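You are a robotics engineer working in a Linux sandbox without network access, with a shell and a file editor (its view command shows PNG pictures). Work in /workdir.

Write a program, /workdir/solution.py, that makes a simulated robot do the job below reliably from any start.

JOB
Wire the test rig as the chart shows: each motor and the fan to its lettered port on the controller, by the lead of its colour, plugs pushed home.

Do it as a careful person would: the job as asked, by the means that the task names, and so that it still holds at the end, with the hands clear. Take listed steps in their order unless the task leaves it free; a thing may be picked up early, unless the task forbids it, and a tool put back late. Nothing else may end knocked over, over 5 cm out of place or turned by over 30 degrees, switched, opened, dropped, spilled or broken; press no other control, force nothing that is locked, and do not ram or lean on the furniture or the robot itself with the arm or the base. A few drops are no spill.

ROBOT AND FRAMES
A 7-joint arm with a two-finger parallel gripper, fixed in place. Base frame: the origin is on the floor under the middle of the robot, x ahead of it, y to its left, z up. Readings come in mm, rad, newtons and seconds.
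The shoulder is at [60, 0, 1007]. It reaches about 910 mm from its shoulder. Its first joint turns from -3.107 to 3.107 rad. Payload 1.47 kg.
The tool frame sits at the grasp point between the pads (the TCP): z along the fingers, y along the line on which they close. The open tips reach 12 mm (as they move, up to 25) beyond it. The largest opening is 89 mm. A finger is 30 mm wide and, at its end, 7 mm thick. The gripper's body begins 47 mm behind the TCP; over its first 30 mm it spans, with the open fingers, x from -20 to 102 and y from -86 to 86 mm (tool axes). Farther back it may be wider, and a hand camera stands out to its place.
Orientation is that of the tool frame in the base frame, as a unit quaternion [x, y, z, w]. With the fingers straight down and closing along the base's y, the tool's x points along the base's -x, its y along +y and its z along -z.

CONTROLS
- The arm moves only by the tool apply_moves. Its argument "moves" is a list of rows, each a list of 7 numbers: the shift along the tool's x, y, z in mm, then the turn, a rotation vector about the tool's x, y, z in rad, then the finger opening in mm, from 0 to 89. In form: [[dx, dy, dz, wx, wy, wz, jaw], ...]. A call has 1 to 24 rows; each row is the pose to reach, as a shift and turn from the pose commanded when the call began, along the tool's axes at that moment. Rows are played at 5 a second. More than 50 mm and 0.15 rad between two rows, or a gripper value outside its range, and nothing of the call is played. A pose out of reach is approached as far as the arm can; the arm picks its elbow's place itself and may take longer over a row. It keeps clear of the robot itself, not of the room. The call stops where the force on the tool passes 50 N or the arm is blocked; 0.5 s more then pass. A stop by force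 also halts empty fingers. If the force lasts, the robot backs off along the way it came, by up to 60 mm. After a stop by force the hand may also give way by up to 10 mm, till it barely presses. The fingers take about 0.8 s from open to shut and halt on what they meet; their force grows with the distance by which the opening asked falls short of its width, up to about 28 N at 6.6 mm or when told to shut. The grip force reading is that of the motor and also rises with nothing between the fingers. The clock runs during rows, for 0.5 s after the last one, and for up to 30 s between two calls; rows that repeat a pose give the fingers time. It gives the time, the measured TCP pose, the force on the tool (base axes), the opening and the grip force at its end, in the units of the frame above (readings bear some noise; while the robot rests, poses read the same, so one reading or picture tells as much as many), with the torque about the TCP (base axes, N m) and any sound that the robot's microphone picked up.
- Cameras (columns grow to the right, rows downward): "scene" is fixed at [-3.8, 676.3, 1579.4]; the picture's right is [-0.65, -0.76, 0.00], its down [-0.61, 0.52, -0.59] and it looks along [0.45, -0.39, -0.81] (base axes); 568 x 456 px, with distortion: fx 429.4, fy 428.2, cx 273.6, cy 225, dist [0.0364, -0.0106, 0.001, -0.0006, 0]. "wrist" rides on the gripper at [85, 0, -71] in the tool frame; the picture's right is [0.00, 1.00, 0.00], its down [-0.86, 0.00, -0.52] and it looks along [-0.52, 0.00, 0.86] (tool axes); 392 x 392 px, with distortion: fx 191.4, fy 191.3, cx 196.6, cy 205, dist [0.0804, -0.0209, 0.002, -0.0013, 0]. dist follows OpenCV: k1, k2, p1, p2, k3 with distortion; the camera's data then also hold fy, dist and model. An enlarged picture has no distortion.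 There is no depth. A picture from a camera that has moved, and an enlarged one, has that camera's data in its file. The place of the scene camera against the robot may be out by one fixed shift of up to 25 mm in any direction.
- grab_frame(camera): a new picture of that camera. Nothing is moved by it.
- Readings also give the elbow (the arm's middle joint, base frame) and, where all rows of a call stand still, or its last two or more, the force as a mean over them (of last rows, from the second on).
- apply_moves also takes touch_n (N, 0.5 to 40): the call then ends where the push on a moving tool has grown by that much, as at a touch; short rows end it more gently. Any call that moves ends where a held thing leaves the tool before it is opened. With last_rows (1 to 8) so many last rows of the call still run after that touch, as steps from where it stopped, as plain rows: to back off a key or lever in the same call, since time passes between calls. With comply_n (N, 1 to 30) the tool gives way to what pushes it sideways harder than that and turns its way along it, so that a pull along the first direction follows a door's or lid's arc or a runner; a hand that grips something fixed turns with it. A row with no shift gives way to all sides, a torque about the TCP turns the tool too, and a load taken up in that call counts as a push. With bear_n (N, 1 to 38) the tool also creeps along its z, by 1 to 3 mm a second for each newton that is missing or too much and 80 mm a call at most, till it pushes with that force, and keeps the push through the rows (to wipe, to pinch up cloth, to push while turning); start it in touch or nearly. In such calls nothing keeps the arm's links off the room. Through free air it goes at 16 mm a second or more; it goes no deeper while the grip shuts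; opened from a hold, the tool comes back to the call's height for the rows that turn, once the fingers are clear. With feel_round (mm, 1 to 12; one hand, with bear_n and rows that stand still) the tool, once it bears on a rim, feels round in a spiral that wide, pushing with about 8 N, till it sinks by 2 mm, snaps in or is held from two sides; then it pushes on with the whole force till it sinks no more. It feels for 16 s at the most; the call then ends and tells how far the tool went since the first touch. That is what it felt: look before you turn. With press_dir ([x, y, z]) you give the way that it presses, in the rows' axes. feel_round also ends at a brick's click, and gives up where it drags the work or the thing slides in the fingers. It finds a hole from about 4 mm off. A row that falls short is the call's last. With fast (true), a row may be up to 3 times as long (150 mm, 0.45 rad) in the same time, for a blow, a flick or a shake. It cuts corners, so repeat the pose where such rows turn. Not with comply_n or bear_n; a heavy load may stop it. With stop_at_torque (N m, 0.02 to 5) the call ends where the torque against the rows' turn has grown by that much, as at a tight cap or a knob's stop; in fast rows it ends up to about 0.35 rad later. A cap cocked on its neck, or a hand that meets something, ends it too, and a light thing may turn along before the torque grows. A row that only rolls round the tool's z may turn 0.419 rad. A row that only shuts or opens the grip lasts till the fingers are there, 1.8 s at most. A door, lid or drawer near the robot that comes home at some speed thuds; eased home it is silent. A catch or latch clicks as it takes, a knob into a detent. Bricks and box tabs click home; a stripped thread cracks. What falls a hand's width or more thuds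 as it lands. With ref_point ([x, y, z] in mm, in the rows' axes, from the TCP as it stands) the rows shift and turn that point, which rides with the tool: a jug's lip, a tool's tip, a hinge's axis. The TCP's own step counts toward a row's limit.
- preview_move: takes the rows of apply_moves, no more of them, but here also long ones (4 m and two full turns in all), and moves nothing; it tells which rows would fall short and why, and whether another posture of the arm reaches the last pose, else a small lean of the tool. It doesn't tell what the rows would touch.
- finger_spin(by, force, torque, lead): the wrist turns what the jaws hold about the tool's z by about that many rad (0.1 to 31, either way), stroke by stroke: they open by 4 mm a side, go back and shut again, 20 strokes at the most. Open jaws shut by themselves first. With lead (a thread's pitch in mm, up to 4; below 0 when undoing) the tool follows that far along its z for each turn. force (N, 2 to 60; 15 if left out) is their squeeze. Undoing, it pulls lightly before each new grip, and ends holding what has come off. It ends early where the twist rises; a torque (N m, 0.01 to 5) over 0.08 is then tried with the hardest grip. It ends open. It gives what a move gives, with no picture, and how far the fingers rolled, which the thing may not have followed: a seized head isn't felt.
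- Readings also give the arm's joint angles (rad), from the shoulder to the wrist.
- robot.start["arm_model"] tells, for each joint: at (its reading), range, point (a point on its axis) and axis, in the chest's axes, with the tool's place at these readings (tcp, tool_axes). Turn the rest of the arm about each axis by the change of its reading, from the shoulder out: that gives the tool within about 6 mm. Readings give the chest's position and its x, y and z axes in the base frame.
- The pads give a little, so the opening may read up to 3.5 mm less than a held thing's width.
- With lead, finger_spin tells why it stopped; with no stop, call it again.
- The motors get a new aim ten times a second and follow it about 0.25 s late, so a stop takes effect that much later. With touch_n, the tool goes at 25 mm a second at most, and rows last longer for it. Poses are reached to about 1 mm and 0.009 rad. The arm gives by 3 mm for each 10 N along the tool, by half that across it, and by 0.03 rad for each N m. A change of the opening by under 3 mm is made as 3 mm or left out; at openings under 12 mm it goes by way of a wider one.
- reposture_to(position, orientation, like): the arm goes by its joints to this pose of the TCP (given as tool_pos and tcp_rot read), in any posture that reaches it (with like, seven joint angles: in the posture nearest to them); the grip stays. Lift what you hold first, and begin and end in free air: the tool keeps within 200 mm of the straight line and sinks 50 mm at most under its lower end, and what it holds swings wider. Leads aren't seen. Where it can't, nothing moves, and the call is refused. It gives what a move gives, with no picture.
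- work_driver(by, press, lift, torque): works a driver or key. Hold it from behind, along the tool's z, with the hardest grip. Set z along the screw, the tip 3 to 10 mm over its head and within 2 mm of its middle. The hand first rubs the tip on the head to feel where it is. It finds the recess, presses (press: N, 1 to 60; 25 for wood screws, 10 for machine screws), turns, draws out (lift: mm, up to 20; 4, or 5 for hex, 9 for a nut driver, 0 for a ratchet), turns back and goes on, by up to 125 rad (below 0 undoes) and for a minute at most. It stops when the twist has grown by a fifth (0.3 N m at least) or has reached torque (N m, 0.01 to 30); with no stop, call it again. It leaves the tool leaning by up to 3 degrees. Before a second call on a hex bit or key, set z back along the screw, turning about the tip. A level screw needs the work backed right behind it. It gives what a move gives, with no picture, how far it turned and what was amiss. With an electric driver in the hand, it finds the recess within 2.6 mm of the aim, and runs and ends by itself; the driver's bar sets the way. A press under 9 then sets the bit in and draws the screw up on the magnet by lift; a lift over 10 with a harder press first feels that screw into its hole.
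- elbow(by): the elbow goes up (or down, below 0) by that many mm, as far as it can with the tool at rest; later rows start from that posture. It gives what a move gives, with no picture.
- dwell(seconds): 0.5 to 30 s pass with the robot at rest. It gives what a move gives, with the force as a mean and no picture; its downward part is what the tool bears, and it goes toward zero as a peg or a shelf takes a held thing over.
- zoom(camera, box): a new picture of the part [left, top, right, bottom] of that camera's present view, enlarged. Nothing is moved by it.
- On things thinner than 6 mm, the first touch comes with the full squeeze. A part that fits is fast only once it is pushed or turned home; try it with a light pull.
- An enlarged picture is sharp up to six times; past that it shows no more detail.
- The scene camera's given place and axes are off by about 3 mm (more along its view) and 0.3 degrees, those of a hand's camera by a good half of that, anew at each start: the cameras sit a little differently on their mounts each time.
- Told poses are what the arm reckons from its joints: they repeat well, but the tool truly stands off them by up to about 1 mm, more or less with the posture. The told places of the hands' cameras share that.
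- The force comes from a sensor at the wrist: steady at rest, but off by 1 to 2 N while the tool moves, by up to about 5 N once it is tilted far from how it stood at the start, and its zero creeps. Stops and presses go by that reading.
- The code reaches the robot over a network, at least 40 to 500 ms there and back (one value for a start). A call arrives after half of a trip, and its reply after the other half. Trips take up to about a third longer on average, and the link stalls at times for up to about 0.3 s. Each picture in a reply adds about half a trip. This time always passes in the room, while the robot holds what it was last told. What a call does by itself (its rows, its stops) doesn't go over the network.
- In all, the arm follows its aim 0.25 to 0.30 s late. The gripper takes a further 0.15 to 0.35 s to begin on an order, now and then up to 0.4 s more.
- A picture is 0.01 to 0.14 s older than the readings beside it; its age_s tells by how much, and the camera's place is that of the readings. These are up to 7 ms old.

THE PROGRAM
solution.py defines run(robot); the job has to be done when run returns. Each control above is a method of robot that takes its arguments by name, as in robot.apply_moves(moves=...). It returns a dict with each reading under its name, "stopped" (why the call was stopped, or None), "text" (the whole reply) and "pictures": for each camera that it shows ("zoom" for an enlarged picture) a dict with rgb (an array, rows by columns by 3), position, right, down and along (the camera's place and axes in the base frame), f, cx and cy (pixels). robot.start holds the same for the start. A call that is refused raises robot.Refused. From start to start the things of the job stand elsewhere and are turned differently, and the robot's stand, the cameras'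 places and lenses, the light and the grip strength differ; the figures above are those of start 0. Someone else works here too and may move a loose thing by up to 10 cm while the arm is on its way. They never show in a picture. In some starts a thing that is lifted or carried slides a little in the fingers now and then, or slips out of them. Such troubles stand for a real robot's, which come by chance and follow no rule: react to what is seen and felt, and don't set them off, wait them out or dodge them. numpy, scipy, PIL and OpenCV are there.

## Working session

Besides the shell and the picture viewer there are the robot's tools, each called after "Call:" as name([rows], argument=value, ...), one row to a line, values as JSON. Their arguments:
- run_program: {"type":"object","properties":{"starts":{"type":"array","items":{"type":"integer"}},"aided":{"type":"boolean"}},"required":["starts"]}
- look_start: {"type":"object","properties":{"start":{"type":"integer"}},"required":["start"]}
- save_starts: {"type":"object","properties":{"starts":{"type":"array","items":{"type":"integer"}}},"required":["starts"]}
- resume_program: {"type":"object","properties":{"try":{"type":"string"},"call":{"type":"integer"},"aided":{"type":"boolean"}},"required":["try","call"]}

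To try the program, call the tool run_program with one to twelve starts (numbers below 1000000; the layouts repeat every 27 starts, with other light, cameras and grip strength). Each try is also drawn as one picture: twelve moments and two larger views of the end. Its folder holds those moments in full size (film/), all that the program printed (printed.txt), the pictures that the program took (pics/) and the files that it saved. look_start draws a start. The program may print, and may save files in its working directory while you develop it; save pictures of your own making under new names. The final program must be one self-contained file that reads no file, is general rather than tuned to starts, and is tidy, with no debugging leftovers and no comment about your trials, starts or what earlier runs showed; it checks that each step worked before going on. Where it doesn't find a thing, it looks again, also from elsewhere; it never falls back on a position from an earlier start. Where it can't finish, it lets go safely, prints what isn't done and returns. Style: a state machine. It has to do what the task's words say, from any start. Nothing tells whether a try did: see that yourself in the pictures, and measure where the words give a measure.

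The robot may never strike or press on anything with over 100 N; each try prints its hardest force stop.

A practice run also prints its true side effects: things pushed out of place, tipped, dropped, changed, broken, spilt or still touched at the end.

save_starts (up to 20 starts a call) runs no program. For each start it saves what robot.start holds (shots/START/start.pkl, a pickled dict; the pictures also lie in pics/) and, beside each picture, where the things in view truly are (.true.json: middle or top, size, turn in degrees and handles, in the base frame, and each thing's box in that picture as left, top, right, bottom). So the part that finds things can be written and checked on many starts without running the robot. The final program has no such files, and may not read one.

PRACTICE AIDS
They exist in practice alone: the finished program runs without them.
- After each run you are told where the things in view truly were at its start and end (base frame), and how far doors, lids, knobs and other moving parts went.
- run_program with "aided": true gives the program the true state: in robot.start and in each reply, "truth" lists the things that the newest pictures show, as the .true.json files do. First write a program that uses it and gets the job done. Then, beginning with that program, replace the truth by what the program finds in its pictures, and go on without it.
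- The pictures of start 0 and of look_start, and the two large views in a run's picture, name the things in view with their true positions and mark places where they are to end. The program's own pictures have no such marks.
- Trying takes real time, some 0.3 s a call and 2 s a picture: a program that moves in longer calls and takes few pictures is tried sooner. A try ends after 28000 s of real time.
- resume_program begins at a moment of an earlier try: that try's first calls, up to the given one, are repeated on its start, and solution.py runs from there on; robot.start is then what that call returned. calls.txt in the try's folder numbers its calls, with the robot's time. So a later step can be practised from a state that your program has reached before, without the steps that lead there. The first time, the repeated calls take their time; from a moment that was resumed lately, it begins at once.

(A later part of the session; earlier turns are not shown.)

View /workdir/v/a.png

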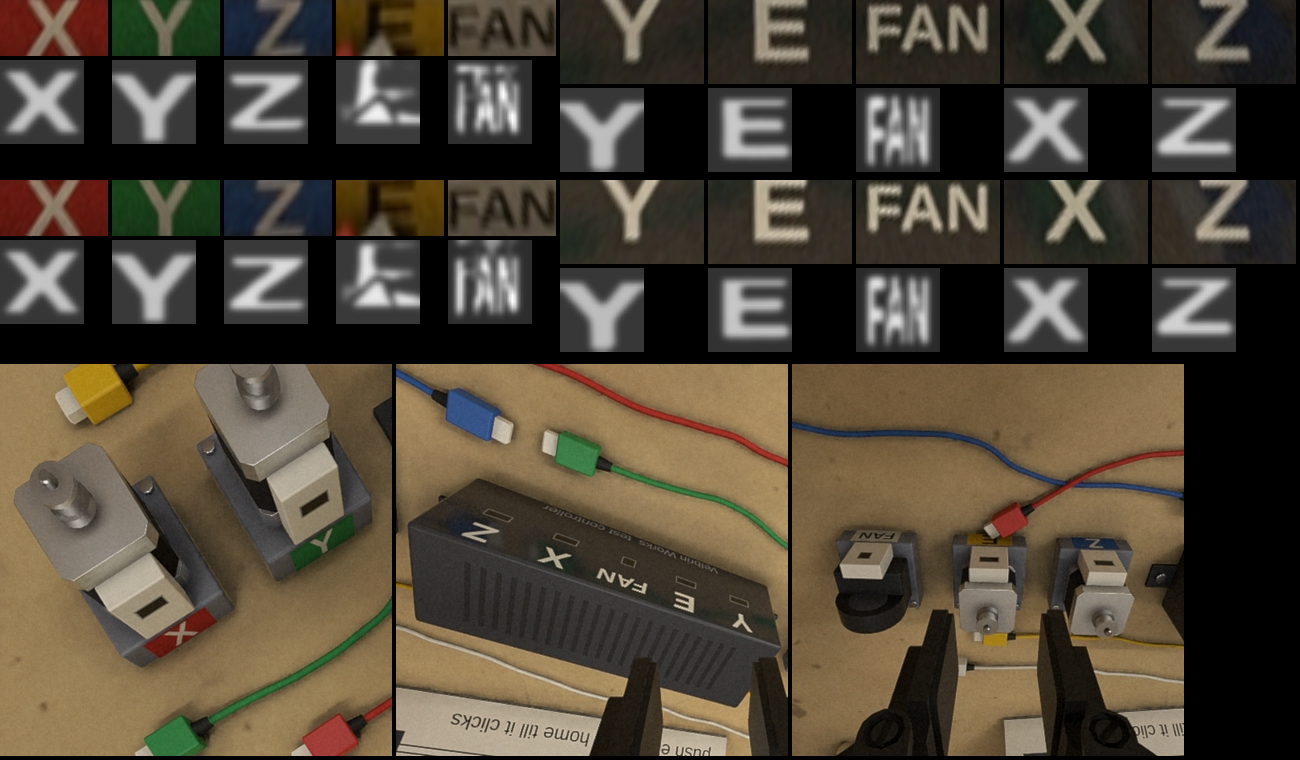

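```bash
cd /workdir; wc -l src/*.py; cat src/10_core.py src/20_rig.py
```

```text
  206 src/10_core.py
  148 src/20_rig.py
  156 src/30_plug.py
  111 src/35_map.py
  216 src/40_arm.py
   98 src/50_grasp.py
  590 src/60_job.py
 1525 total
"""Wire the test rig: each motor and the fan to its lettered port, by the lead of its colour.

Lengths are in mm, angles in rad, forces in N. A pose is a 4x4 matrix.
Rig axes: x to the right as seen from the front, y into the rig, z up; the origin is on the
bench under the middle of the controller's front.
Plug axes: x toward the nose, y across the wide side, z up; the origin is the body's middle.
"""
import contextlib
import functools
import itertools
from dataclasses import dataclass, field

import cv2
import numpy as np
from scipy import linalg, ndimage, optimize
from scipy.spatial.transform import Rotation

# Log chroma (red/green, blue/green) of each colour against that of the bench.
CHROMA = {"red": (0.84, 0.21), "green": (-0.9, -0.22), "blue": (-0.55, 0.76),
          "yellow": (0.06, -0.88), "white": (-0.11, 0.25)}
LEAD_LENGTH = {"red": 513, "green": 358, "blue": 358, "yellow": 513, "white": 563}

BENCH_Z = 740.0
SOCKET_HEIGHT = 40.0
PORT_XS = (-80.0, -40.0, 0.0, 40.0, 80.0)
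DEVICE_XS = (-275.0, -190.0, 190.0, 275.0, 365.0)
CONTROLLER = (-108, 108, 0, 70, 0, 73)
BENCH = (-560, 640, -200, 380)
UP = np.array([0.0, 0.0, 1.0])

TIP = 24.5
WIDE_OPEN = 89.0
SAFE_HEIGHT, SWING_HEIGHT = 130.0, 240.0
FRONT_LANE, BACK_LANE = -100.0, 135.0
WRIST_LENGTH, WRIST_OFFSET = 247.0, 76.0
MIN_STRETCH, MAX_STRETCH, MAX_TWIST = 152.0, 642.0, 2.9


class Setback(Exception):
    """A step did not work; the hand has to be brought to safety before going on."""


# The ways in which a fit can fail on a picture that does not show what it should.
MISFITS = (ArithmeticError, LookupError, ValueError, cv2.error)


# ---------------------------------------------------------------- geometry

def make_pose(rotation=np.eye(3), position=(0, 0, 0)):
    pose = np.eye(4)
    pose[:3, :3], pose[:3, 3] = rotation, position
    return pose


def turn(vector):
    return Rotation.from_rotvec(vector).as_matrix()


def rotvec(rotation):
    return Rotation.from_matrix(rotation).as_rotvec()


def inverse(pose):
    return make_pose(pose[:3, :3].T, -pose[:3, :3].T @ pose[:3, 3])


def apply(pose, points):
    return np.asarray(points, float) @ pose[:3, :3].T + pose[:3, 3]


def shifted(pose, shift):
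    return make_pose(pose[:3, :3], pose[:3, 3] + shift)


def unit(vector):
    vector = np.asarray(vector, float)
    return vector / np.maximum(np.linalg.norm(vector, axis=-1, keepdims=True), 1e-9)


def wrap(angle):
    return (angle + np.pi) % (2 * np.pi) - np.pi


def bearing(vector):
    return float(np.arctan2(vector[1], vector[0]))


def level(angle):
    return np.array([np.cos(angle), np.sin(angle), 0.0])


def corners(box):
    return np.array(list(itertools.product(box[0:2], box[2:4], box[4:6])), float)


def box_distance(points, boxes):
    """Signed distance of each point from the nearest of the boxes (x0, x1, y0, y1, z0, z1)."""
    boxes = np.asarray(boxes, float)
    points = np.asarray(points, float)[..., None, :]
    gap = np.maximum(boxes[:, 0::2] - points, points - boxes[:, 1::2])
    outside = np.linalg.norm(np.maximum(gap, 0), axis=-1)
    return (outside + np.minimum(gap.max(-1), 0)).min(-1)


def device_boxes(x, fan=False):
    """Base, socket housing and body of a motor or of the fan."""
    boxes = [(x - 29, x + 29, -1, 66, 0, 20), (x - 14, x + 14, 0, 12, 20, 52)]
    if fan:
        return boxes + [(x - 27, x + 27, 12, 48, 20, 80)]
    return boxes + [(x - 21, x + 21, 12, 54, 20, 62), (x - 8, x + 8, 25, 41, 62, 86)]


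def rig_boxes():
    boxes = [CONTROLLER, (-130, 130, 24, 46, 0, 5)]
    for x in DEVICE_XS:
        boxes += device_boxes(x, fan=x == DEVICE_XS[-1])
    return boxes


# ---------------------------------------------------------------- pictures

class View:
    """A picture with the camera that took it."""

    def __init__(self, picture):
        self.rgb = np.asarray(picture["rgb"], np.float32)
        axes = np.column_stack([picture[key] for key in ("right", "down", "along")])
        self.pose = make_pose(Rotation.from_matrix(axes).as_matrix(), picture["position"])
        self.focal = np.array([picture["f"], picture.get("fy", picture["f"])], float)
        self.centre = np.array([picture["cx"], picture["cy"]], float)
        dist = picture.get("dist")
        self.dist = np.zeros(5) if dist is None else np.asarray(dist, float)
        self.shape = self.rgb.shape[:2]
        self.hidden = np.zeros(self.shape, bool)

    @property
    def origin(self):
        return self.pose[:3, 3]

    def project(self, points):
        local = (np.asarray(points, float) - self.origin) @ self.pose[:3, :3]
        flat = local[..., :2] / np.maximum(local[..., 2:], 1.0)
        if self.dist.any():
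            k1, k2, p1, p2, k3 = self.dist
            x, y = flat[..., 0], flat[..., 1]
            r2 = np.minimum(x * x + y * y, 2.5)
            gain = 1 + r2 * (k1 + r2 * (k2 + r2 * k3))
            flat = np.stack([x * gain + 2 * p1 * x * y + p2 * (r2 + 2 * x * x),
                             y * gain + p1 * (r2 + 2 * y * y) + 2 * p2 * x * y], -1)
        return flat * self.focal + self.centre

    def inside(self, pixels, margin=0):
        limit = np.array(self.shape[::-1]) - 1 - margin
        return np.all((pixels >= margin) & (pixels <= limit), -1)

    def outline(self, points):
        """Mask of the convex hull of the points."""
        mask = np.zeros(self.shape, np.uint8)
        pixels = np.clip(self.project(points), -4000, 4000)
        cv2.fillConvexPoly(mask, cv2.convexHull(np.round(pixels * 16).astype(np.int32)), 1, shift=4)
        return mask.astype(bool)

    def outline_boxes(self, pose, boxes):
        return np.any([self.outline(apply(pose, corners(box))) for box in boxes], 0)

    def rectify(self, frame, xs, ys, shadow=False):
        """Colours on the xy plane of a frame (rows follow ys), and where they were in sight."""
        grid = np.stack([*np.meshgrid(xs, ys), np.zeros((len(ys), len(xs)))], -1)
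        pixels = self.project(apply(frame, grid)).astype(np.float32)
        colours = cv2.remap(self.rgb, pixels, None, cv2.INTER_LINEAR, borderMode=cv2.BORDER_REPLICATE)
        hidden = cv2.remap((self.hidden | shadow).astype(np.uint8), pixels, None, cv2.INTER_NEAREST)
        return colours, self.inside(pixels) & (hidden == 0)


def log_colour(rgb):
    """Log chroma (red/green, blue/green) and log brightness."""
    logs = np.log(np.asarray(rgb, np.float32) + 8)
    red, green, blue = logs[..., 0], logs[..., 1], logs[..., 2]
    return np.stack([red - green, blue - green, (red + green + blue) / 3], -1)


def bench_colour(rgb):
    """Log colour of the wooden bench: the middle of the brighter tan pixels."""
    logs = log_colour(rgb).reshape(-1, 3)
    tan = logs[(abs(logs[:, 0] - 0.17) < 0.15) & (abs(logs[:, 1] + 0.38) < 0.18)]
    if len(tan) < 50:
        return np.median(logs, 0)
    return np.median(tan[tan[:, 2] >= np.percentile(tan[:, 2], 40)], 0)


def ramp(value, low, high):
    return np.clip((value - low) / (high - low), 0, 1)


def tint(colour, name):
    """How far log colours, taken against the bench, look like the named one (0 to 1)."""
    if name == "black":
        return ramp(colour[..., 2], -0.55, -0.9) * ramp(np.linalg.norm(colour[..., :2], axis=-1), 0.6, 0.45)
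    hue = np.array(CHROMA[name])
    share = colour[..., :2] @ hue / (hue @ hue)
    stray = abs(colour[..., :2] @ [hue[1], -hue[0]]) / (hue @ hue)
    if name == "white":
        return (ramp(share, 0.3, 0.6) * ramp(share, 2.0, 1.6) * ramp(stray, 0.75, 0.5)
                * ramp(colour[..., 2], -0.45, -0.2))
    lowest = 0.55 if name == "blue" else 0.3
    return ramp(share, lowest, lowest + 0.2) * ramp(stray / np.maximum(share, 0.3), 0.55, 0.35)


# ---------------------------------------------------------------- the rig

@dataclass
class Socket:
    """A socket on the controller or on a device; place is the middle of its mouth."""
    place: np.ndarray
    square: bool
    on_controller: bool
    colour: str = ""
    filled: bool = False
    home: bool = False


def rig_pose(x, y, heading, z=BENCH_Z):
    """Pose of a rig whose sockets are entered along the heading."""
    return make_pose(turn(UP * (heading - np.pi / 2)), (x, y, z))


def face_frame(rig, point):
    """Axes at a point of the rig's front: x to the right, y up."""
    return make_pose(np.column_stack([rig[:3, 0], UP, -rig[:3, 1]]), point)


def find_rig(view):
    """Rough pose of the rig from one picture, and how well it fits (1 at best)."""
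    colour = log_colour(cv2.GaussianBlur(view.rgb, (0, 0), 0.7)) - bench_colour(view.rgb)
    dark = ramp(colour[..., 2], -0.1, -0.3) * ramp(colour[..., 1], 0.02, 0.16) * ~view.hidden
    foreign = np.maximum(ramp(colour[..., 1], 0.08, 0.18), ramp(colour[..., 2], -0.55, -0.9)) * ~view.hidden
    devices = rig_boxes()[2:]

    def misfit(guess):
        pose = rig_pose(guess[0], guess[1], guess[2] / 200)
        box = view.outline_boxes(pose, [CONTROLLER])
        rest = view.outline_boxes(pose, devices) & ~box
        rim = view.outline_boxes(pose, [(-320, 406, -14, 84, 0, 60), (-122, 122, -14, 84, 0, 76)])
        rim &= ~(box | rest)
        parts = (dark[box & ~view.hidden], foreign[rest & ~view.hidden], 1 - foreign[rim & ~view.hidden])
        if min(len(part) for part in parts) < 150:
            return 0.0
        return -np.prod([part.mean() for part in parts]) ** (1 / 3)

    step = 5.0
    xs, ys = np.arange(-500, 1100, step), np.arange(-1000, 1000, step)
    grid = np.stack([*np.meshgrid(xs, ys), np.full((len(ys), len(xs)), BENCH_Z + 62)], -1)
    pixels = view.project(grid).astype(np.float32)
    top_dark, top_foreign = (cv2.remap(layer.astype(np.float32), pixels, None, cv2.INTER_LINEAR)
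                             for layer in (dark, foreign))
    offsets = np.stack([*np.meshgrid(*[np.arange(-80, 81) * step] * 2), np.zeros((161, 161))], -1)
    guesses = []
    for heading in np.radians(np.arange(-120, 121, 4)):
        x, y, _ = np.moveaxis(apply(inverse(rig_pose(0, 0, heading, 0)), offsets), -1, 0)
        row = abs(y - 35) < 25
        masks = (row & (abs(x) < 100), row & (abs(x[..., None] - DEVICE_XS).min(-1) < 20),
                 (abs(abs(y - 35) - 100) < 15) & (abs(x - 40) < 330))
        box, rest, rim = (cv2.filter2D(layer, -1, (mask / mask.sum()).astype(np.float32))
                          for layer, mask in zip((top_dark, top_foreign, top_foreign), masks))
        ahead = grid[..., :2] @ level(heading)[:2]
        score = box * rest * (1 - rim) * ((ahead > 340) & (np.linalg.norm(grid[..., :2], axis=-1) < 850))
        best = np.unravel_index(np.argmax(score), score.shape)
        guesses.append((score[best], xs[best[1]], ys[best[0]], heading * 200))
    fits = []
    for _, *guess in sorted(guesses, reverse=True)[:4]:
        simplex = np.array(guess) + np.vstack([np.zeros(3), np.eye(3) * 15])
        fits.append(optimize.minimize(misfit, guess, method="Nelder-Mead", options={
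            "initial_simplex": simplex, "xatol": 0.5, "fatol": 1e-3, "maxfev": 120}))
    fit = min(fits, key=lambda result: result.fun)
    return rig_pose(fit.x[0], fit.x[1], fit.x[2] / 200), -fit.fun


def match_socket(view, rig, socket, search):
    """Where a socket's mouth shows on the plane of the rig's front, and how well it matches."""
    step = 0.2
    half = np.array([4.6, 4.6] if socket.square else [7.5, 3.9])
    frame = face_frame(rig, socket.place)
    model_xs, model_ys = (np.arange(-count, count + 1) * step for count in ((half + 2.5) / step).astype(int))
    xs, ys = (np.arange(-count, count + 1) * step for count in ((half + 2.5 + search) / step).astype(int))
    colours, seen = view.rectify(frame, xs, ys)
    shade = np.sqrt(colours.mean(-1))
    shade[~seen] = np.median(shade)
    beyond = np.maximum(abs(model_xs) - half[0], abs(model_ys[:, None]) - half[1])
    tones = (0.0, 1.0, 0.25) if socket.on_controller else (0.0, 0.6, 1.0)
    model = np.select([beyond < -0.85, beyond < 0], tones[:2], tones[2]).astype(np.float32)
    scales = np.linalg.norm(view.project(apply(frame, np.eye(3)[:2])) - view.project(socket.place), axis=1)
    blur = 0.7 / scales / step
    model = cv2.GaussianBlur(model, (0, 0), blur[0], sigmaY=blur[1], borderType=cv2.BORDER_REPLICATE)
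    scores = cv2.matchTemplate(shade, model, cv2.TM_CCOEFF_NORMED)
    peak = np.array(np.unravel_index(np.argmax(scores), scores.shape))
    weights = np.maximum(scores - scores.max() + 0.05, 0)
    weights[np.linalg.norm(np.indices(scores.shape) - peak[:, None, None], axis=0) > 1.5 / step] = 0
    row, column = (ndimage.center_of_mass(weights) - (np.array(scores.shape) - 1) / 2) * step
    return apply(frame, [column, row, 0]), float(scores.max())


def read_sign(view, rig, socket):
    """Shape of the lettering that names a socket, and the log colour that it is printed on."""
    span, heights = (18, (9, 30)) if socket.on_controller else (13.5, (-37, -23))
    colours, _ = view.rectify(face_frame(rig, socket.place),
                              np.arange(-span, span, 0.25), np.arange(*heights, 0.25))
    logs = log_colour(colours)
    ground = np.median(logs.reshape(-1, 3), 0)
    ink = cv2.GaussianBlur(abs(colours.mean(-1) - np.median(colours.mean(-1))), (0, 0), 1.0)
    ink = ramp(ink / np.percentile(ink, 96), 0.35, 0.65)
    middle = np.array(ndimage.center_of_mass(ink))
    spread = np.sqrt((ink * (np.indices(ink.shape) - middle[:, None, None]) ** 2).sum((1, 2)) / ink.sum())
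    samples = np.array(np.meshgrid(*[np.linspace(-2.2, 2.2, 28)] * 2, indexing="ij"))
    shape = ndimage.map_coordinates(ink, middle[:, None, None] + samples * spread[:, None, None], order=1)
    shape = ndimage.gaussian_filter(shape, 1.0)
    return unit((shape - shape.mean()).ravel()), ground


def aligned(rig, sockets):
    """The rig's pose, set right by the places of its sockets."""
    xs, ys, _ = apply(inverse(rig), [socket.place for socket in sockets]).T
    slope, offset = np.polyfit(xs, ys, 1)
    shifts = xs[[socket.on_controller for socket in sockets]] - PORT_XS
    if abs(ys - slope * xs - offset).max() > 5 or np.ptp(shifts) > 4:
        raise Setback("the sockets are not in a row")
    return rig @ make_pose(turn(UP * np.arctan(slope)), (shifts.mean(), offset + slope * shifts.mean(), 0))


def read_rig(rig, views):
    """The rig's true pose and its sockets, each with the colour of the lead that belongs in it."""
    sockets, sources = [], []
    for x in DEVICE_XS + PORT_XS:
        place = apply(rig, [x, 0, SOCKET_HEIGHT])
        view = min(views, key=lambda candidate: abs((candidate.origin - place) @ rig[:3, 0]))
        kinds = [Socket(place, square, x in PORT_XS) for square in (False, True)]
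        (spot, score), socket = max(((match_socket(view, rig, kind, (12, 16)), kind) for kind in kinds),
                                    key=lambda pair: pair[0][1])
        if score < 0.55:
            raise Setback("a socket was not seen")
        ray = spot - view.origin
        socket.place = spot + ray * (BENCH_Z + SOCKET_HEIGHT - spot[2]) / ray[2]
        sockets.append(socket)
        sources.append(view)
    rig = aligned(rig, sockets)
    shapes, grounds = map(np.array, zip(*(read_sign(view, rig, socket) for view, socket in zip(sources, sockets))))
    likeness = shapes[:5] @ shapes[5:].T
    ports = optimize.linear_sum_assignment(-likeness)[1]
    hues = grounds[:5, :2] - [bench_colour(view.rgb)[:2] for view in sources[:5]]
    colours = optimize.linear_sum_assignment(((hues[:, None] - list(CHROMA.values())) ** 2).sum(-1))[1]
    for device, (port, colour) in enumerate(zip(ports, colours)):
        if likeness[device, port] < 0.4 or sockets[device].square != sockets[5 + port].square:
            raise Setback("the lettering was not read")
        sockets[device].colour = sockets[5 + port].colour = list(CHROMA)[colour]
    return rig, sockets
```

```bash
cd /workdir; cat src/40_arm.py src/50_grasp.py
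```

```text
# ---------------------------------------------------------------- the arm

def tool_rotation(heading, pitch=0.0, roll=0.0):
    """Fingers down with the camera toward the heading, then tipped forward and rolled."""
    ahead = level(heading)
    upright = np.column_stack([ahead, np.cross(-UP, ahead), -UP])
    return turn(ahead * roll) @ upright @ turn([0, pitch, 0])


def leaning_rotation(heading, lean):
    """Fingers down with the camera toward the heading, then tipped along a level vector."""
    return turn(np.cross(-UP, lean)) @ tool_rotation(heading)


def heading_and_lean(rotation):
    axis = np.cross(-UP, rotation[:, 2])
    angle = np.arctan2(np.linalg.norm(axis), -rotation[2, 2])
    swing = unit(axis) * angle
    return bearing(turn(-swing) @ rotation[:, 0]), np.cross(swing, -UP)


def finger_boxes(opening):
    """The fingers and their links in tool axes."""
    half = opening / 2
    tip = TIP - 12.5 * ramp(opening, 30, 89) ** 2
    boxes = []
    for inner, outer, length, top, bottom in ((0, 7, 16, -14, 0), (5, 14, 8, -20, -7.5), (0, 18, 14, -46, -38)):
        for side in (-1, 1):
            span = sorted((side * (half + inner), side * (half + outer)))
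            boxes.append((-length, length, *span, top, tip + bottom))
    return boxes


class Arm:
    """The robot's controls, with the commanded tool pose kept in step."""

    def __init__(self, robot):
        self.robot = robot
        self.shoulder = np.add(robot.start["chest position"], robot.start["arm_model"]["point"][1])
        self.popped = False
        self.note(robot.start)
        self.pose = self.measured
        self.jaw = WIDE_OPEN
        self.lens = View(robot.start["pictures"]["wrist"])
        self.mounts = [inverse(self.measured) @ self.lens.pose]
        self.lens_error = np.zeros(3)

    def note(self, reply):
        self.reply = reply
        self.measured = make_pose(Rotation.from_quat(reply["tcp_rot"]).as_matrix(), reply["tool_pos"])
        self.force = np.array(reply["ft_force"], float)
        self.width = reply["gripper_width"]
        self.popped |= "pop" in reply["text"]
        return reply

    @property
    def mount(self):
        """Pose of the wrist camera in tool axes, as a mean over all readings."""
        mean = np.mean(self.mounts, 0)
        return make_pose(Rotation.from_matrix(mean[:3, :3]).as_matrix(), mean[:3, 3] - self.lens_error)

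    def azimuth(self, point):
        return bearing(point - self.shoulder)

    def strain(self, pose):
        """Shoulder-to-wrist distance at a tool pose, and the turn of the last joint."""
        along = pose[:3, 2]
        back = self.shoulder - (pose[:3, 3] - WRIST_LENGTH * along)
        across = back - (back @ along) * along
        stretch = np.hypot(back @ along, np.linalg.norm(across) - WRIST_OFFSET)
        return stretch, np.arctan2(across @ pose[:3, 1], -across @ pose[:3, 0])

    def excess(self, pose, spare=0.0):
        """How far a pose is out of reach."""
        stretch, twist = self.strain(pose)
        return max(0, MIN_STRETCH + spare - stretch, stretch - MAX_STRETCH + spare, 200 * (abs(twist) - MAX_TWIST))

    def reaches(self, pose, spare=0.0):
        return self.excess(pose, spare) == 0

    def stance(self, position, heading):
        """The most upright pose that reaches the position, or else the one that comes nearest."""
        outward = level(self.azimuth(position))
        poses = (make_pose(leaning_rotation(heading, outward * np.radians(lean)), position)
                 for lean in sorted(range(-30, 73, 3), key=abs))
        return min(poses, key=lambda pose: self.excess(pose, 15))

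    def path(self, waypoints, step, split=1):
        """Poses through the waypoints, split to a row; the hand never turns through the last joint's stop."""
        poses = [self.pose]
        for end in waypoints:
            states = []
            for pose in (poses[-1], end):
                heading, lean = heading_and_lean(pose[:3, :3])
                azimuth = self.azimuth(pose[:3, 3])
                states.append(np.r_[pose[:3, 3], lean, azimuth + wrap(heading - azimuth)])
            change = states[1] - states[0]
            if np.linalg.norm(rotvec(poses[-1][:3, :3].T @ end[:3, :3])) < 0.3:
                change[6] = wrap(change[6])
            rows = max(np.linalg.norm(change[:3]) / step, (np.linalg.norm(change[3:6]) + abs(change[6])) / 0.12)
            for state in np.linspace(states[0], states[0] + change, int(np.ceil(rows * split - 1e-6)) + 1)[1:]:
                poses.append(make_pose(leaning_rotation(state[6], state[3:6]), state[:3]))
        return poses

    def play(self, poses, touch=None):
        """Play the poses as the rows of one call; tells whether the touch came."""
        steps = [inverse(self.pose) @ pose for pose in poses]
        rows = [[*map(float, step[:3, 3]), *map(float, rotvec(step[:3, :3])), float(self.jaw)] for step in steps]
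        reply = self.note(self.robot.apply_moves(moves=rows, **({} if touch is None else {"touch_n": touch})))
        if not reply["stopped"] and "out of reach" not in reply["text"]:
            self.pose = poses[-1]
            return False
        self.pose = self.measured
        if touch is None or "as much as was asked" not in reply["text"]:
            raise Setback(reply["stopped"] or "a pose was out of reach")
        return True

    def move(self, *waypoints, step=45.0, jaw=None, touch=None):
        """Go through the waypoints. With touch, tells whether something was met on the way."""
        if jaw is not None:
            self.jaw = jaw
        poses = self.path(waypoints, step)[1:] or [self.pose]
        return any(self.play(poses[first:first + 24], touch) for first in range(0, len(poses), 24))

    def glide(self, *waypoints):
        """Go through the waypoints so smoothly that a hanging lead does not swing."""
        poses = self.path(waypoints, 45.0, 50)
        times = np.arange(1, 25) / 24
        shares = times - np.sin(2 * np.pi * times) / (2 * np.pi)
        legs = int(np.ceil(len(poses) / 600))
        for leg in range(legs):
            self.play([poses[round((leg + share) / legs * (len(poses) - 1))] for share in shares])

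    def shift(self, vector, **options):
        return self.move(shifted(self.pose, vector), **options)

    def raised(self, pose, height):
        """The pose lifted to a height over the bench, leaning more where it has to."""
        lifted = shifted(pose, UP * max(0, BENCH_Z + height - pose[2, 3]))
        return lifted if self.reaches(lifted) else self.stance(lifted[:3, 3], heading_and_lean(pose[:3, :3])[0])

    def travel(self, pose, **options):
        """Go to the pose by way of a safe height."""
        height = max(SAFE_HEIGHT, self.pose[2, 3] - BENCH_Z, pose[2, 3] - BENCH_Z)
        self.move(self.raised(self.pose, SAFE_HEIGHT), self.raised(pose, min(height, 250)), pose, **options)

    def rise(self, height):
        """Go up to a height over the bench, or as far as the arm will go."""
        if self.pose[2, 3] < BENCH_Z + height - 5:
            with contextlib.suppress(Setback):
                self.move(self.raised(self.pose, height))

    def swing(self, pose):
        """Take the empty hand to a high pose by the joints, which brings them back from near their stops."""
        self.rise(SWING_HEIGHT)
        like = [self.azimuth(pose[:3, 3]), 0.0, 0.0, 1.8, 0.0, 1.3, float(self.strain(pose)[1])]
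        try:
            self.note(self.robot.reposture_to(
                position=pose[:3, 3].tolist(), like=like,
                orientation=Rotation.from_matrix(pose[:3, :3]).as_quat().tolist()))
        except self.robot.Refused:
            self.travel(pose)
        self.pose = self.measured
        if self.reply["stopped"]:
            raise Setback(self.reply["stopped"])

    def feel_in(self, direction):
        """Press along the direction, feeling round for a hole."""
        self.note(self.robot.apply_moves(moves=[[0.0] * 6 + [self.jaw]] * 4, bear_n=18, feel_round=4,
                                         press_dir=(direction @ self.pose[:3, :3]).tolist()))
        self.pose = self.measured

    def picture(self, reply, name):
        view = View(reply["pictures"][name])
        self.mounts.append(inverse(self.measured) @ view.pose)
        view.pose = shifted(view.pose, -self.measured[:3, :3] @ self.lens_error)
        self.pose = view.pose @ inverse(self.mount)
        padded = [np.add(box, (-3, 3, -2, 3, 0, 3)) for box in finger_boxes(self.width)]
        view.hidden = view.outline_boxes(self.pose, padded + [(-30, 36, -70, 70, -80, -38)])
        return view

    def glance(self):
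        """The wrist camera's whole picture."""
        return self.picture(self.robot.grab_frame(camera="wrist"), "wrist")

    def look(self, points):
        """An enlarged wrist picture that shows all the points."""
        self.lens.pose = self.pose @ self.mount
        size = np.array(self.lens.shape[::-1])
        pixels = self.lens.project(points)
        span = int(np.clip(np.ptp(pixels, axis=0).max() / 2, size.min() / 12 + 1, size.min() / 2))
        middle = (pixels.min(0) + pixels.max(0)) / 2
        column, row = np.clip(middle, span, size - span).astype(int).tolist()
        box = [column - span, row - span, column + span, row + span]
        return self.picture(self.robot.zoom(camera="wrist", box=box), "zoom")

    def viewpoint(self, points, eye):
        """The easiest tool pose that shows the points, past the fingers, from near the eye."""
        mount = self.mount
        azimuth = self.azimuth(eye)
        now = wrap(heading_and_lean(self.pose[:3, :3])[0] - self.azimuth(self.pose[:3, 3]))
        stances = np.radians(list(itertools.product(range(-150, 151, 15), range(-16, 41, 4), range(-12, 13, 12))))
        effort = abs(stances - (now, 0, 0)) @ (0.1, 0.3, 1.0) + abs(stances[:, 0]) * 0.05
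        rotations = [tool_rotation(azimuth + turned, pitch, roll) for turned, pitch, roll in stances[np.argsort(effort)]]
        for pull, rise in ((0, 0), (0, 40), (40, 0), (-40, 0), (40, 40), (80, 0), (-40, 60), (80, 60), (130, 0),
                           (130, 60), (-80, 100), (190, 0), (190, 60), (260, 30)):
            origin = eye - pull * level(azimuth) + rise * UP
            for rotation in rotations:
                right, down, along = ((points - origin) @ rotation @ mount[:3, :3]).T
                pose = make_pose(rotation, origin - rotation @ mount[:3, 3])
                if (np.all((down > -1.02 * along) & (down < 0.12 * along) & (abs(right) < 0.98 * along))
                        and pose[2, 3] > BENCH_Z + SAFE_HEIGHT and self.reaches(pose, 20)):
                    return pose
        raise Setback("no place to look from")


# ---------------------------------------------------------------- choosing grasps

@dataclass
class Grasp:
    """A tool pose to close the fingers at. A firm grasp is good enough to push a plug home."""
    pose: np.ndarray
    opening: float
    firm: bool
    cost: float

    def above(self, height):
        """The pose on the way in: along the fingers for the last 20 mm, straight down before that."""
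        return shifted(self.pose, -min(height, 20) * self.pose[:3, 2] + max(height - 20, 0) * UP)


@functools.lru_cache(maxsize=None)
def hand_points(opening):
    """Points over the underside and flanks of the hand and its camera, in tool axes."""
    half = opening / 2
    outlines = (
        (16, ((half, TIP), (half + 7, TIP), (half + 7, -14))),
        (8, ((half + 14, 17), (half + 14, -14), (half + 19, -21))),
        (7, ((half + 19, -21), (half + 31, -31), (half + 44, -35), (half + 53, -42), (50, -70))),
        (26, ((0, -46), (51, -46))), (32, ((51, -46), (51, -100))), (38, ((51, -100), (45, -260))))
    points = []
    for length, outline in outlines:
        for start, end in zip(outline, outline[1:]):
            for y, z in np.linspace(start, end, int(np.hypot(*np.subtract(end, start)) / 5) + 2):
                points += [(x, side * y, z) for x in np.linspace(-length, length, 5) for side in (-1, 1)]
    for x, z in ((-56, -80), (-38, -80), (50, -106), (76, -76), (96, -63), (104, -75), (111, -88)):
        points += [(x, y, z) for y in (-22, -11, 0, 11, 22)]
    return np.array(points)


def clearance(plan, pose, points, margin=3):
    """Least height of the points over the obstacles within the margin of them."""
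    local = apply(inverse(plan.rig) @ pose, points)
    nearby = local[:, None] + np.array([(1, 0, 0), (-1, 0, 0), (0, 1, 0), (0, -1, 0)]) * margin
    heights = plan.sample(plan.heights, nearby).max(1)
    return np.min(local[:, 2] - heights, where=heights > 0, initial=100)


def pinch_pose(centre, heading, pitch, roll, opening, front, floor):
    """Tool pose around a thing, its pads ending front mm ahead of the centre and just over the floor."""
    rotation = tool_rotation(heading, pitch, roll)
    tips = corners((-16, 16, -opening / 2 - 7, opening / 2 + 7, TIP, TIP)) @ rotation.T
    ahead = level(heading)
    conditions = np.array([rotation[:, 1], ahead, UP])
    values = (0, front - (tips @ ahead).max(), floor + 0.5 - centre[2] - tips[:, 2].min())
    return make_pose(rotation, centre + np.linalg.solve(conditions, values))


def on_side(plug):
    return abs(plug[2, 1]) > abs(plug[2, 2])


def plug_grasp(arm, plan, plug, clutter):
    """The best grasp on a plug that lies at this pose, or None. clutter is the layer of the other leads."""
    centre, heading, slope = plug[:3, 3], bearing(plug[:3, 0]), np.arcsin(plug[2, 0])
    floor = max(BENCH_Z, centre[2] - (10.5 if on_side(plug) else 7.5))
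    top = np.pad(patch((-12, 12, -7, 7)), ((0, 0), (0, 1)))
    covered = plan.sample(clutter, apply(inverse(plan.rig) @ plug, top)).mean()
    choices = []
    for opening, backward, pitch, roll, lift in itertools.product(
            (28.0, 24.0), (False, True), (4, 8, 12, 20, 28, 36, -5, -14, -22),
            (0, 5, -5, 10, -10, 14, -14, 18, -18), (0, 4)):
        firm = not (backward or lift or on_side(plug)) and 0 < pitch < 13 and abs(roll) < 11
        cost = 0.1 * abs(pitch - 4) + 0.3 * abs(roll) + 6 * (not firm) + (opening < 28) + lift / 2 + 40 * covered
        if not (lift and abs(roll) > 5):
            choices.append((cost, firm, opening, backward, np.radians(pitch), np.radians(roll), lift))
    best = None
    for cost, firm, opening, backward, pitch, roll, lift in sorted(choices):
        if best and best.cost <= cost:
            break
        tilt = pitch + (-slope if backward else slope)
        front = 32 * np.cos(tilt) - 7 if pitch > 0.25 else 7.5
        pose = pinch_pose(centre, heading + np.pi * backward, tilt, roll, opening, front, floor + lift)
        grasp = Grasp(pose, opening, firm, cost)
        if not (arm.reaches(pose) and arm.reaches(grasp.above(90))):
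            continue
        if min(clearance(plan, stage, hand_points(opening)) for stage in (pose, grasp.above(20))) < 3:
            continue
        tips = patch((-18, 18, 9.5, opening / 2 + 10), (-18, 18, -opening / 2 - 10, -9.5))
        tips = apply(inverse(plan.rig) @ pose, np.column_stack([tips, np.full(len(tips), TIP)]))
        grasp.cost += 80 * np.mean(plan.sample(clutter, tips) * (tips[:, 2] < 6))
        best = grasp if best is None or grasp.cost < best.cost else best
    return best


def hanging(rotation, length):
    """For a plug held at this rotation: the way to the tip of the plug that hangs from it, and where that one faces."""
    tail = -rotation[:, 0]
    bend = np.arccos(-tail[2])
    facing = turn(unit(np.cross(tail, -UP)) * bend) @ rotation[:, 2]
    share = bend / (np.pi / 2)
    return 55 * share ** 1.3 * level(bearing(tail)) - (length + 21 - 38 * share ** 2) * UP, facing
```

```bash
cd /workdir; sed -n 1,300p src/60_job.py
```

```text
# ---------------------------------------------------------------- the job

TILES = [(x - 190, x + 190, y - 135, y + 135) for y in (-90, 180) for x in (380, 20, -340)]
FACES = ((-315, -150), (-110, 110), (150, 400))
MAX_ROUNDS, MAX_SETBACKS = 20, 60


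@dataclass
class Lead:
    """A lead: its sockets from left to right, its loose plugs as last seen, and where picks and landings were tried."""
    colour: str
    sockets: list
    plugs: list = field(default_factory=list)
    misses: list = field(default_factory=list)
    landings: list = field(default_factory=list)
    rounds: int = 0
    tips: int = 0

    @property
    def empty(self):
        return [socket for socket in self.sockets if not socket.filled]

    @property
    def length(self):
        return LEAD_LENGTH[self.colour]

    @property
    def parts(self):
        return plug_parts(self.colour, self.sockets[0].square)


class Job:
    """The state machine. Each state is a method that returns the next state."""

    def __init__(self, robot):
        self.robot, self.arm = robot, Arm(robot)
        self.rig = self.plan = None
        self.leads = []
        self.searches = self.setbacks = 0
        self.lead = None        # the lead in work
        self.plug = None        # pose of the plug to pick
        self.held = None        # pose of the plug in the fingers, in tool axes
        self.socket = None      # where that plug is to go
        self.anchor = None      # where the lead's other end is, if that is known
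        self.relay = False      # whether the other end has to be laid down anew

    @property
    def waiting(self):
        return [lead for lead in self.leads if lead.empty and lead.rounds < MAX_ROUNDS]

    def local(self, point):
        return apply(inverse(self.rig), point)

    def heading(self, angle):
        return bearing(self.rig[:3, 0]) + angle

    # ------------------------------------------------------------ states: getting to know the bench

    def find_rig(self):
        """Find the rig in the scene picture, or by looking round, and confirm it from above."""
        arm = self.arm
        self.searches += 1
        if self.searches > 8:
            return self.finish
        if self.searches == 1:
            view = View(self.robot.grab_frame(camera="scene")["pictures"]["scene"])
        else:
            azimuth = (0, 0.8, -0.8, 0.4, -0.4, 1.3, -1.3)[self.searches - 2]
            arm.swing(make_pose(tool_rotation(azimuth, 0.5), arm.shoulder + 400 * level(azimuth) + 200 * UP))
            view = arm.glance()
        rough, _ = find_rig(view)
        arm.swing(arm.viewpoint(apply(rough, corners((-320, 400, -10, 80, 0, 0))), apply(rough, [40, 20, 500])))
        self.rig, score = find_rig(arm.glance())
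        return self.calibrate if score > 0.75 else self.find_rig

    def calibrate(self):
        """Find where the wrist camera truly sits, from the fingers as seen against the bench."""
        arm = self.arm
        for x in (100, 200, 0):
            arm.travel(arm.stance(apply(self.rig, [x, FRONT_LANE, 150]), self.heading(0)), jaw=30.0)
            view = arm.look(apply(arm.pose, corners((0, 16, -27, 27, 5, 30))))
            outline = Outline(view, finger_parts(arm.width))
            fingers, match = outline.refine(outline.search(arm.pose, 5, [np.zeros(3)]), (3, 3, 3, 1e-4, 1e-4, 1e-4))
            if match > 0.45:
                arm.lens_error += apply(inverse(arm.pose), fingers[:3, 3])
                break
        return self.read_rig

    def read_rig(self):
        """Find the sockets, pair them by their letters, and fix the place of each from close by."""
        arm, views = self.arm, []
        for left, right in FACES:
            points = apply(self.rig, corners((left, right, 0, 0, -5, 80)))
            arm.travel(arm.viewpoint(points, apply(self.rig, [(left + right) / 2, -130, 230 + 10 * self.searches])))
            views.append(arm.look(points))
        self.rig, sockets = read_rig(self.rig, views)
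        sockets.sort(key=lambda socket: self.local(socket.place)[0])
        self.go_home()
        for socket in sockets:
            self.sight_socket(socket)
        self.rig = aligned(self.rig, sockets)
        self.leads = [Lead(colour, [socket for socket in sockets if socket.colour == colour]) for colour in CHROMA]
        self.plan = Plan(self.rig, sockets)
        return self.survey

    def survey(self):
        for tile in TILES[:3] + TILES[:2:-1]:
            self.refresh(tile)
        for lead in self.leads:
            lead.plugs = self.plan.plugs(lead.colour)[:len(lead.empty)]
        return self.choose

    # ------------------------------------------------------------ states: wiring

    def choose(self):
        """Settle which plug is next, where it goes, and whether its lead has to be laid out anew."""
        if self.arm.popped or not self.waiting:
            return self.check
        lead = self.lead = min(self.waiting, key=self.rank)
        lead.rounds += 1
        self.locate()
        grasps = [self.grasp_on(plug) for plug in lead.plugs]
        options = []
        for index, (plug, grasp) in enumerate(zip(lead.plugs, grasps)):
            if grasp is None:
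                continue
            if len(lead.empty) == 1:
                seated = next(socket for socket in lead.sockets if socket.filled)
                options.append((grasp.cost, plug, lead.empty[0], seated.place, False))
            elif len(lead.plugs) == 1:
                options.append((grasp.cost, plug, lead.sockets[0], None, True))
            else:
                anchor, other = lead.plugs[1 - index][:3, 3], grasps[1 - index]
                near, far = self.local([plug[:3, 3], anchor])
                socket = lead.sockets[int(near[0] > far[0])]
                slack = lead.length - np.sign(near[0] - far[0]) * (self.local(socket.place)[0] - far[0])
                relay = max(near[1], far[1]) > 0 or slack > 220 or (slack > 0 and (other is None or other.cost > 6))
                options.append((grasp.cost + (6 if relay else max(slack - 100, 0) / 30), plug, socket, anchor, relay))
        if not options:
            return self.unplug if len(lead.empty) == 1 else self.rake
        _, self.plug, self.socket, self.anchor, self.relay = min(options, key=lambda option: option[0])
        return self.pick

    def pick(self):
        """Come down on the plug, looking again on the way, and take it."""
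        arm, plug = self.arm, self.plug
        grasp = self.grasp_on(plug)
        self.lead.misses.append(plug[:3, 3])
        self.go_home()
        arm.travel(grasp.above(90), jaw=grasp.opening)
        self.plan.fresh[:] = False
        for doubt, height in ((8, 35), (3, 17)):
            plug = self.sight_plug(plug, doubt)
            grasp = plug_grasp(arm, self.plan, plug, self.plan.clutter(self.lead.colour))
            if grasp is None:
                raise Setback("there is no room for the fingers")
            if on_side(plug) and self.lead.tips > 1 and len(self.lead.empty) == 1:
                return self.unplug
            arm.move(grasp.above(max(height, 30)), grasp.above(height), jaw=grasp.opening)
        depth = 4 if grasp.firm and plug[2, 3] < BENCH_Z + 8 else 1.5
        if arm.move(grasp.above(3), touch=5) or arm.move(shifted(grasp.pose, -depth * UP), step=1, touch=4):
            if arm.pose[2, 3] > grasp.pose[2, 3] + 6:
                raise Setback("the fingers met something")
            arm.shift(0.6 * UP)
        self.close_on(self.sight_plug(plug, 3))
        arm.move(grasp.above(20), grasp.above(60))
        self.sight_held()
        self.lead.misses.pop()
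        if self.relay:
            return self.hoist
        return self.unhook if len(self.lead.empty) == 1 and self.local(plug[:3, 3])[1] > -40 else self.insert

    def unhook(self):
        """Carry the plug high and to the front, in case its lead lies over a device."""
        arm = self.arm
        place = apply(self.rig, [self.local(self.socket.place)[0], FRONT_LANE - 20, 220])
        arm.travel(arm.stance(place, heading_and_lean(arm.pose[:3, :3])[0]))
        return self.insert

    def hoist(self):
        """Lift the whole lead clear of the bench and the rig by the held plug."""
        arm = self.arm
        heading = heading_and_lean(arm.pose[:3, :3])[0]
        far = self.local(arm.pose[:3, 3] if self.anchor is None else self.anchor)
        behind = self.anchor is None or max(far[1], self.local(arm.pose[:3, 3])[1]) > -15
        height = self.lead.length + (110 if behind else 60)
        near = np.array([self.local(arm.shoulder)[0], BACK_LANE if far[1] > 35 else FRONT_LANE, height])
        aims = np.linspace([far[0], near[1], height], near, 12)
        top = min((arm.stance(apply(self.rig, aim), heading) for aim in aims[1:]), key=lambda pose: arm.excess(pose, 15))
        start = arm.raised(arm.pose, SAFE_HEIGHT)
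        stages = [arm.stance(point, heading) for point in np.linspace(start[:3, 3], top[:3, 3], 6)[1:]]
        arm.move(start, *stages[:3], step=35)
        arm.glide(*stages[3:])
        return self.lay

    def lay(self):
        """Land the hanging plug on a clear spot, flat and with the lead untwisted.

        It comes down so slowly that the bench stops its swing at the lowest point."""
        arm, lead = self.arm, self.lead
        spots = [(cost + 2 * sum(np.linalg.norm(spot[:3, 3] - old) < 60 for old in lead.landings), spot, socket, side)
                 for socket, side in zip(lead.sockets, (1, -1)) for cost, spot in self.spots(socket.place, side, 55)]
        _, spot, self.socket, side = min(spots, key=lambda option: option[0])
        lead.landings.append(spot[:3, 3])
        self.anchor, self.relay = spot[:3, 3], False
        landings = []
        for heading in np.radians(np.arange(0, 360, 10)):
            pose = arm.pose
            for _ in range(3):
                reach, facing = hanging(pose[:3, :3] @ self.held[:3, :3], lead.length)
                pose = arm.stance(apply(spot, [14, 0, 18]) - reach - pose[:3, :3] @ self.held[:3, 3], heading)
            flat = facing @ spot[:3, 0]
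            flat = abs(flat) if on_side(self.held) else -flat * np.sign(self.held[2, 2])
            landings.append((arm.excess(pose, 10) - flat, pose))
        landing = min(landings, key=lambda option: option[0])[1]
        arm.glide(arm.raised(landing, arm.pose[2, 3] - BENCH_Z), landing)
        arm.shift(-26 * UP, step=0.3)
        arm.shift(-70 * (spot[:3, 0] + UP), step=10)
        lead.plugs, lead.tips = [spot], 0
        return self.pay_out

    def pay_out(self):
        """Lay the lead along the front of the rig, its tail turned so that the slack falls away from the devices."""
        arm, side = self.arm, 1 if self.socket is self.lead.sockets[0] else -1
        end = apply(self.rig, [self.local(self.socket.place)[0] - 20 * side, FRONT_LANE - 20, SAFE_HEIGHT])
        heading = heading_and_lean(arm.pose[:3, :3])[0]
        turned = wrap(self.heading(np.pi / 2 + 0.6 * side) - bearing(tool_rotation(heading) @ self.held[:3, 0]))
        points = np.linspace(arm.pose[:3, 3], end, 5)[1:] + np.outer((20, 30, 20, 0), UP)
        arm.move(*map(arm.stance, points, heading + turned * np.array([0.5, 0.8, 1, 1])), step=25)
        return self.insert

    def insert(self):
        """Line the plug up with its socket and push it home, aiming a little higher or lower after a miss."""
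        go = self.arm.travel
        for aim in (0.5, 2.5, -1.5):
            if not self.insertable():
                break
            go(shifted(self.entry(40), 30 * UP))
            go = self.arm.move
            self.sight_held()
            if self.insertable() and self.push(aim):
                return self.release
        return self.put_down

    def release(self):
        """Let go of the plug in its socket, and see that it is home."""
        arm = self.arm
        arm.move(arm.measured)
        arm.move(jaw=26.0)
        self.held = None
        arm.shift(70 * UP)
        return self.confirm(self.socket)

    def put_down(self):
        """Set the held plug on a clear spot close by, to take it again in a better grip."""
        arm, lead = self.arm, self.lead
        spot, pose = self.resting_place()
        lead.tips += on_side(self.held)
        arm.travel(shifted(pose, 18 * UP))
        if arm.move(pose, touch=4):
            arm.shift(1.5 * UP)
        arm.move(jaw=28.0)
        self.held = None
        lead.plugs.append(spot)
        arm.shift(-30 * pose[:3, 2], step=15)
        arm.move(arm.stance(arm.raised(arm.pose, SAFE_HEIGHT)[:3, 3], heading_and_lean(pose[:3, :3])[0]))
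        return self.choose

    def unplug(self):
        """Draw a plug out again, to seat it anew or to fetch a far end that cannot be gripped."""
        arm, lead = self.arm, self.lead
        socket = self.socket = min((socket for socket in lead.sockets if socket.filled), key=lambda socket: socket.home)
        self.go_home()
        plug = self.sight_seated(socket)
        if plug is None:
            socket.filled = socket.home = False
            return self.choose
        grasp = Grasp(pinch_pose(plug[:3, 3], self.heading(np.pi / 2), 0.1, 0, 26, 7.5, plug[2, 3] - 7), 26.0, True, 0)
        arm.move(grasp.above(70), grasp.above(17), jaw=grasp.opening)
        if arm.move(grasp.pose, touch=5):
            raise Setback("the fingers met something")
        self.plan.fresh[:] = False
        self.close_on(plug)
        self.relay, socket.filled, socket.home = socket.home, False, False
        ends = [other.place for other in lead.sockets if other.filled] + [other[:3, 3] for other in lead.plugs]
        self.anchor = ends[0] if ends else None
        popped = arm.popped
        arm.shift(-18 * self.rig[:3, 1], step=3)
        arm.popped = popped
        arm.shift(30 * UP - 22 * self.rig[:3, 1])
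        self.sight_held()
        return self.hoist if self.relay else self.insert

    def rake(self):
        """Draw the cable toward the open bench with shut fingers, until a plug can be gripped."""
        arm, plan = self.arm, self.plan
        rows, columns = np.nonzero((cv2.blur(plan.layer(self.lead.colour), (5, 5)) > 0.55)[::4, ::4])
        points = np.column_stack([plan.xs[4 * columns], plan.ys[4 * rows], np.zeros(len(rows))])
```

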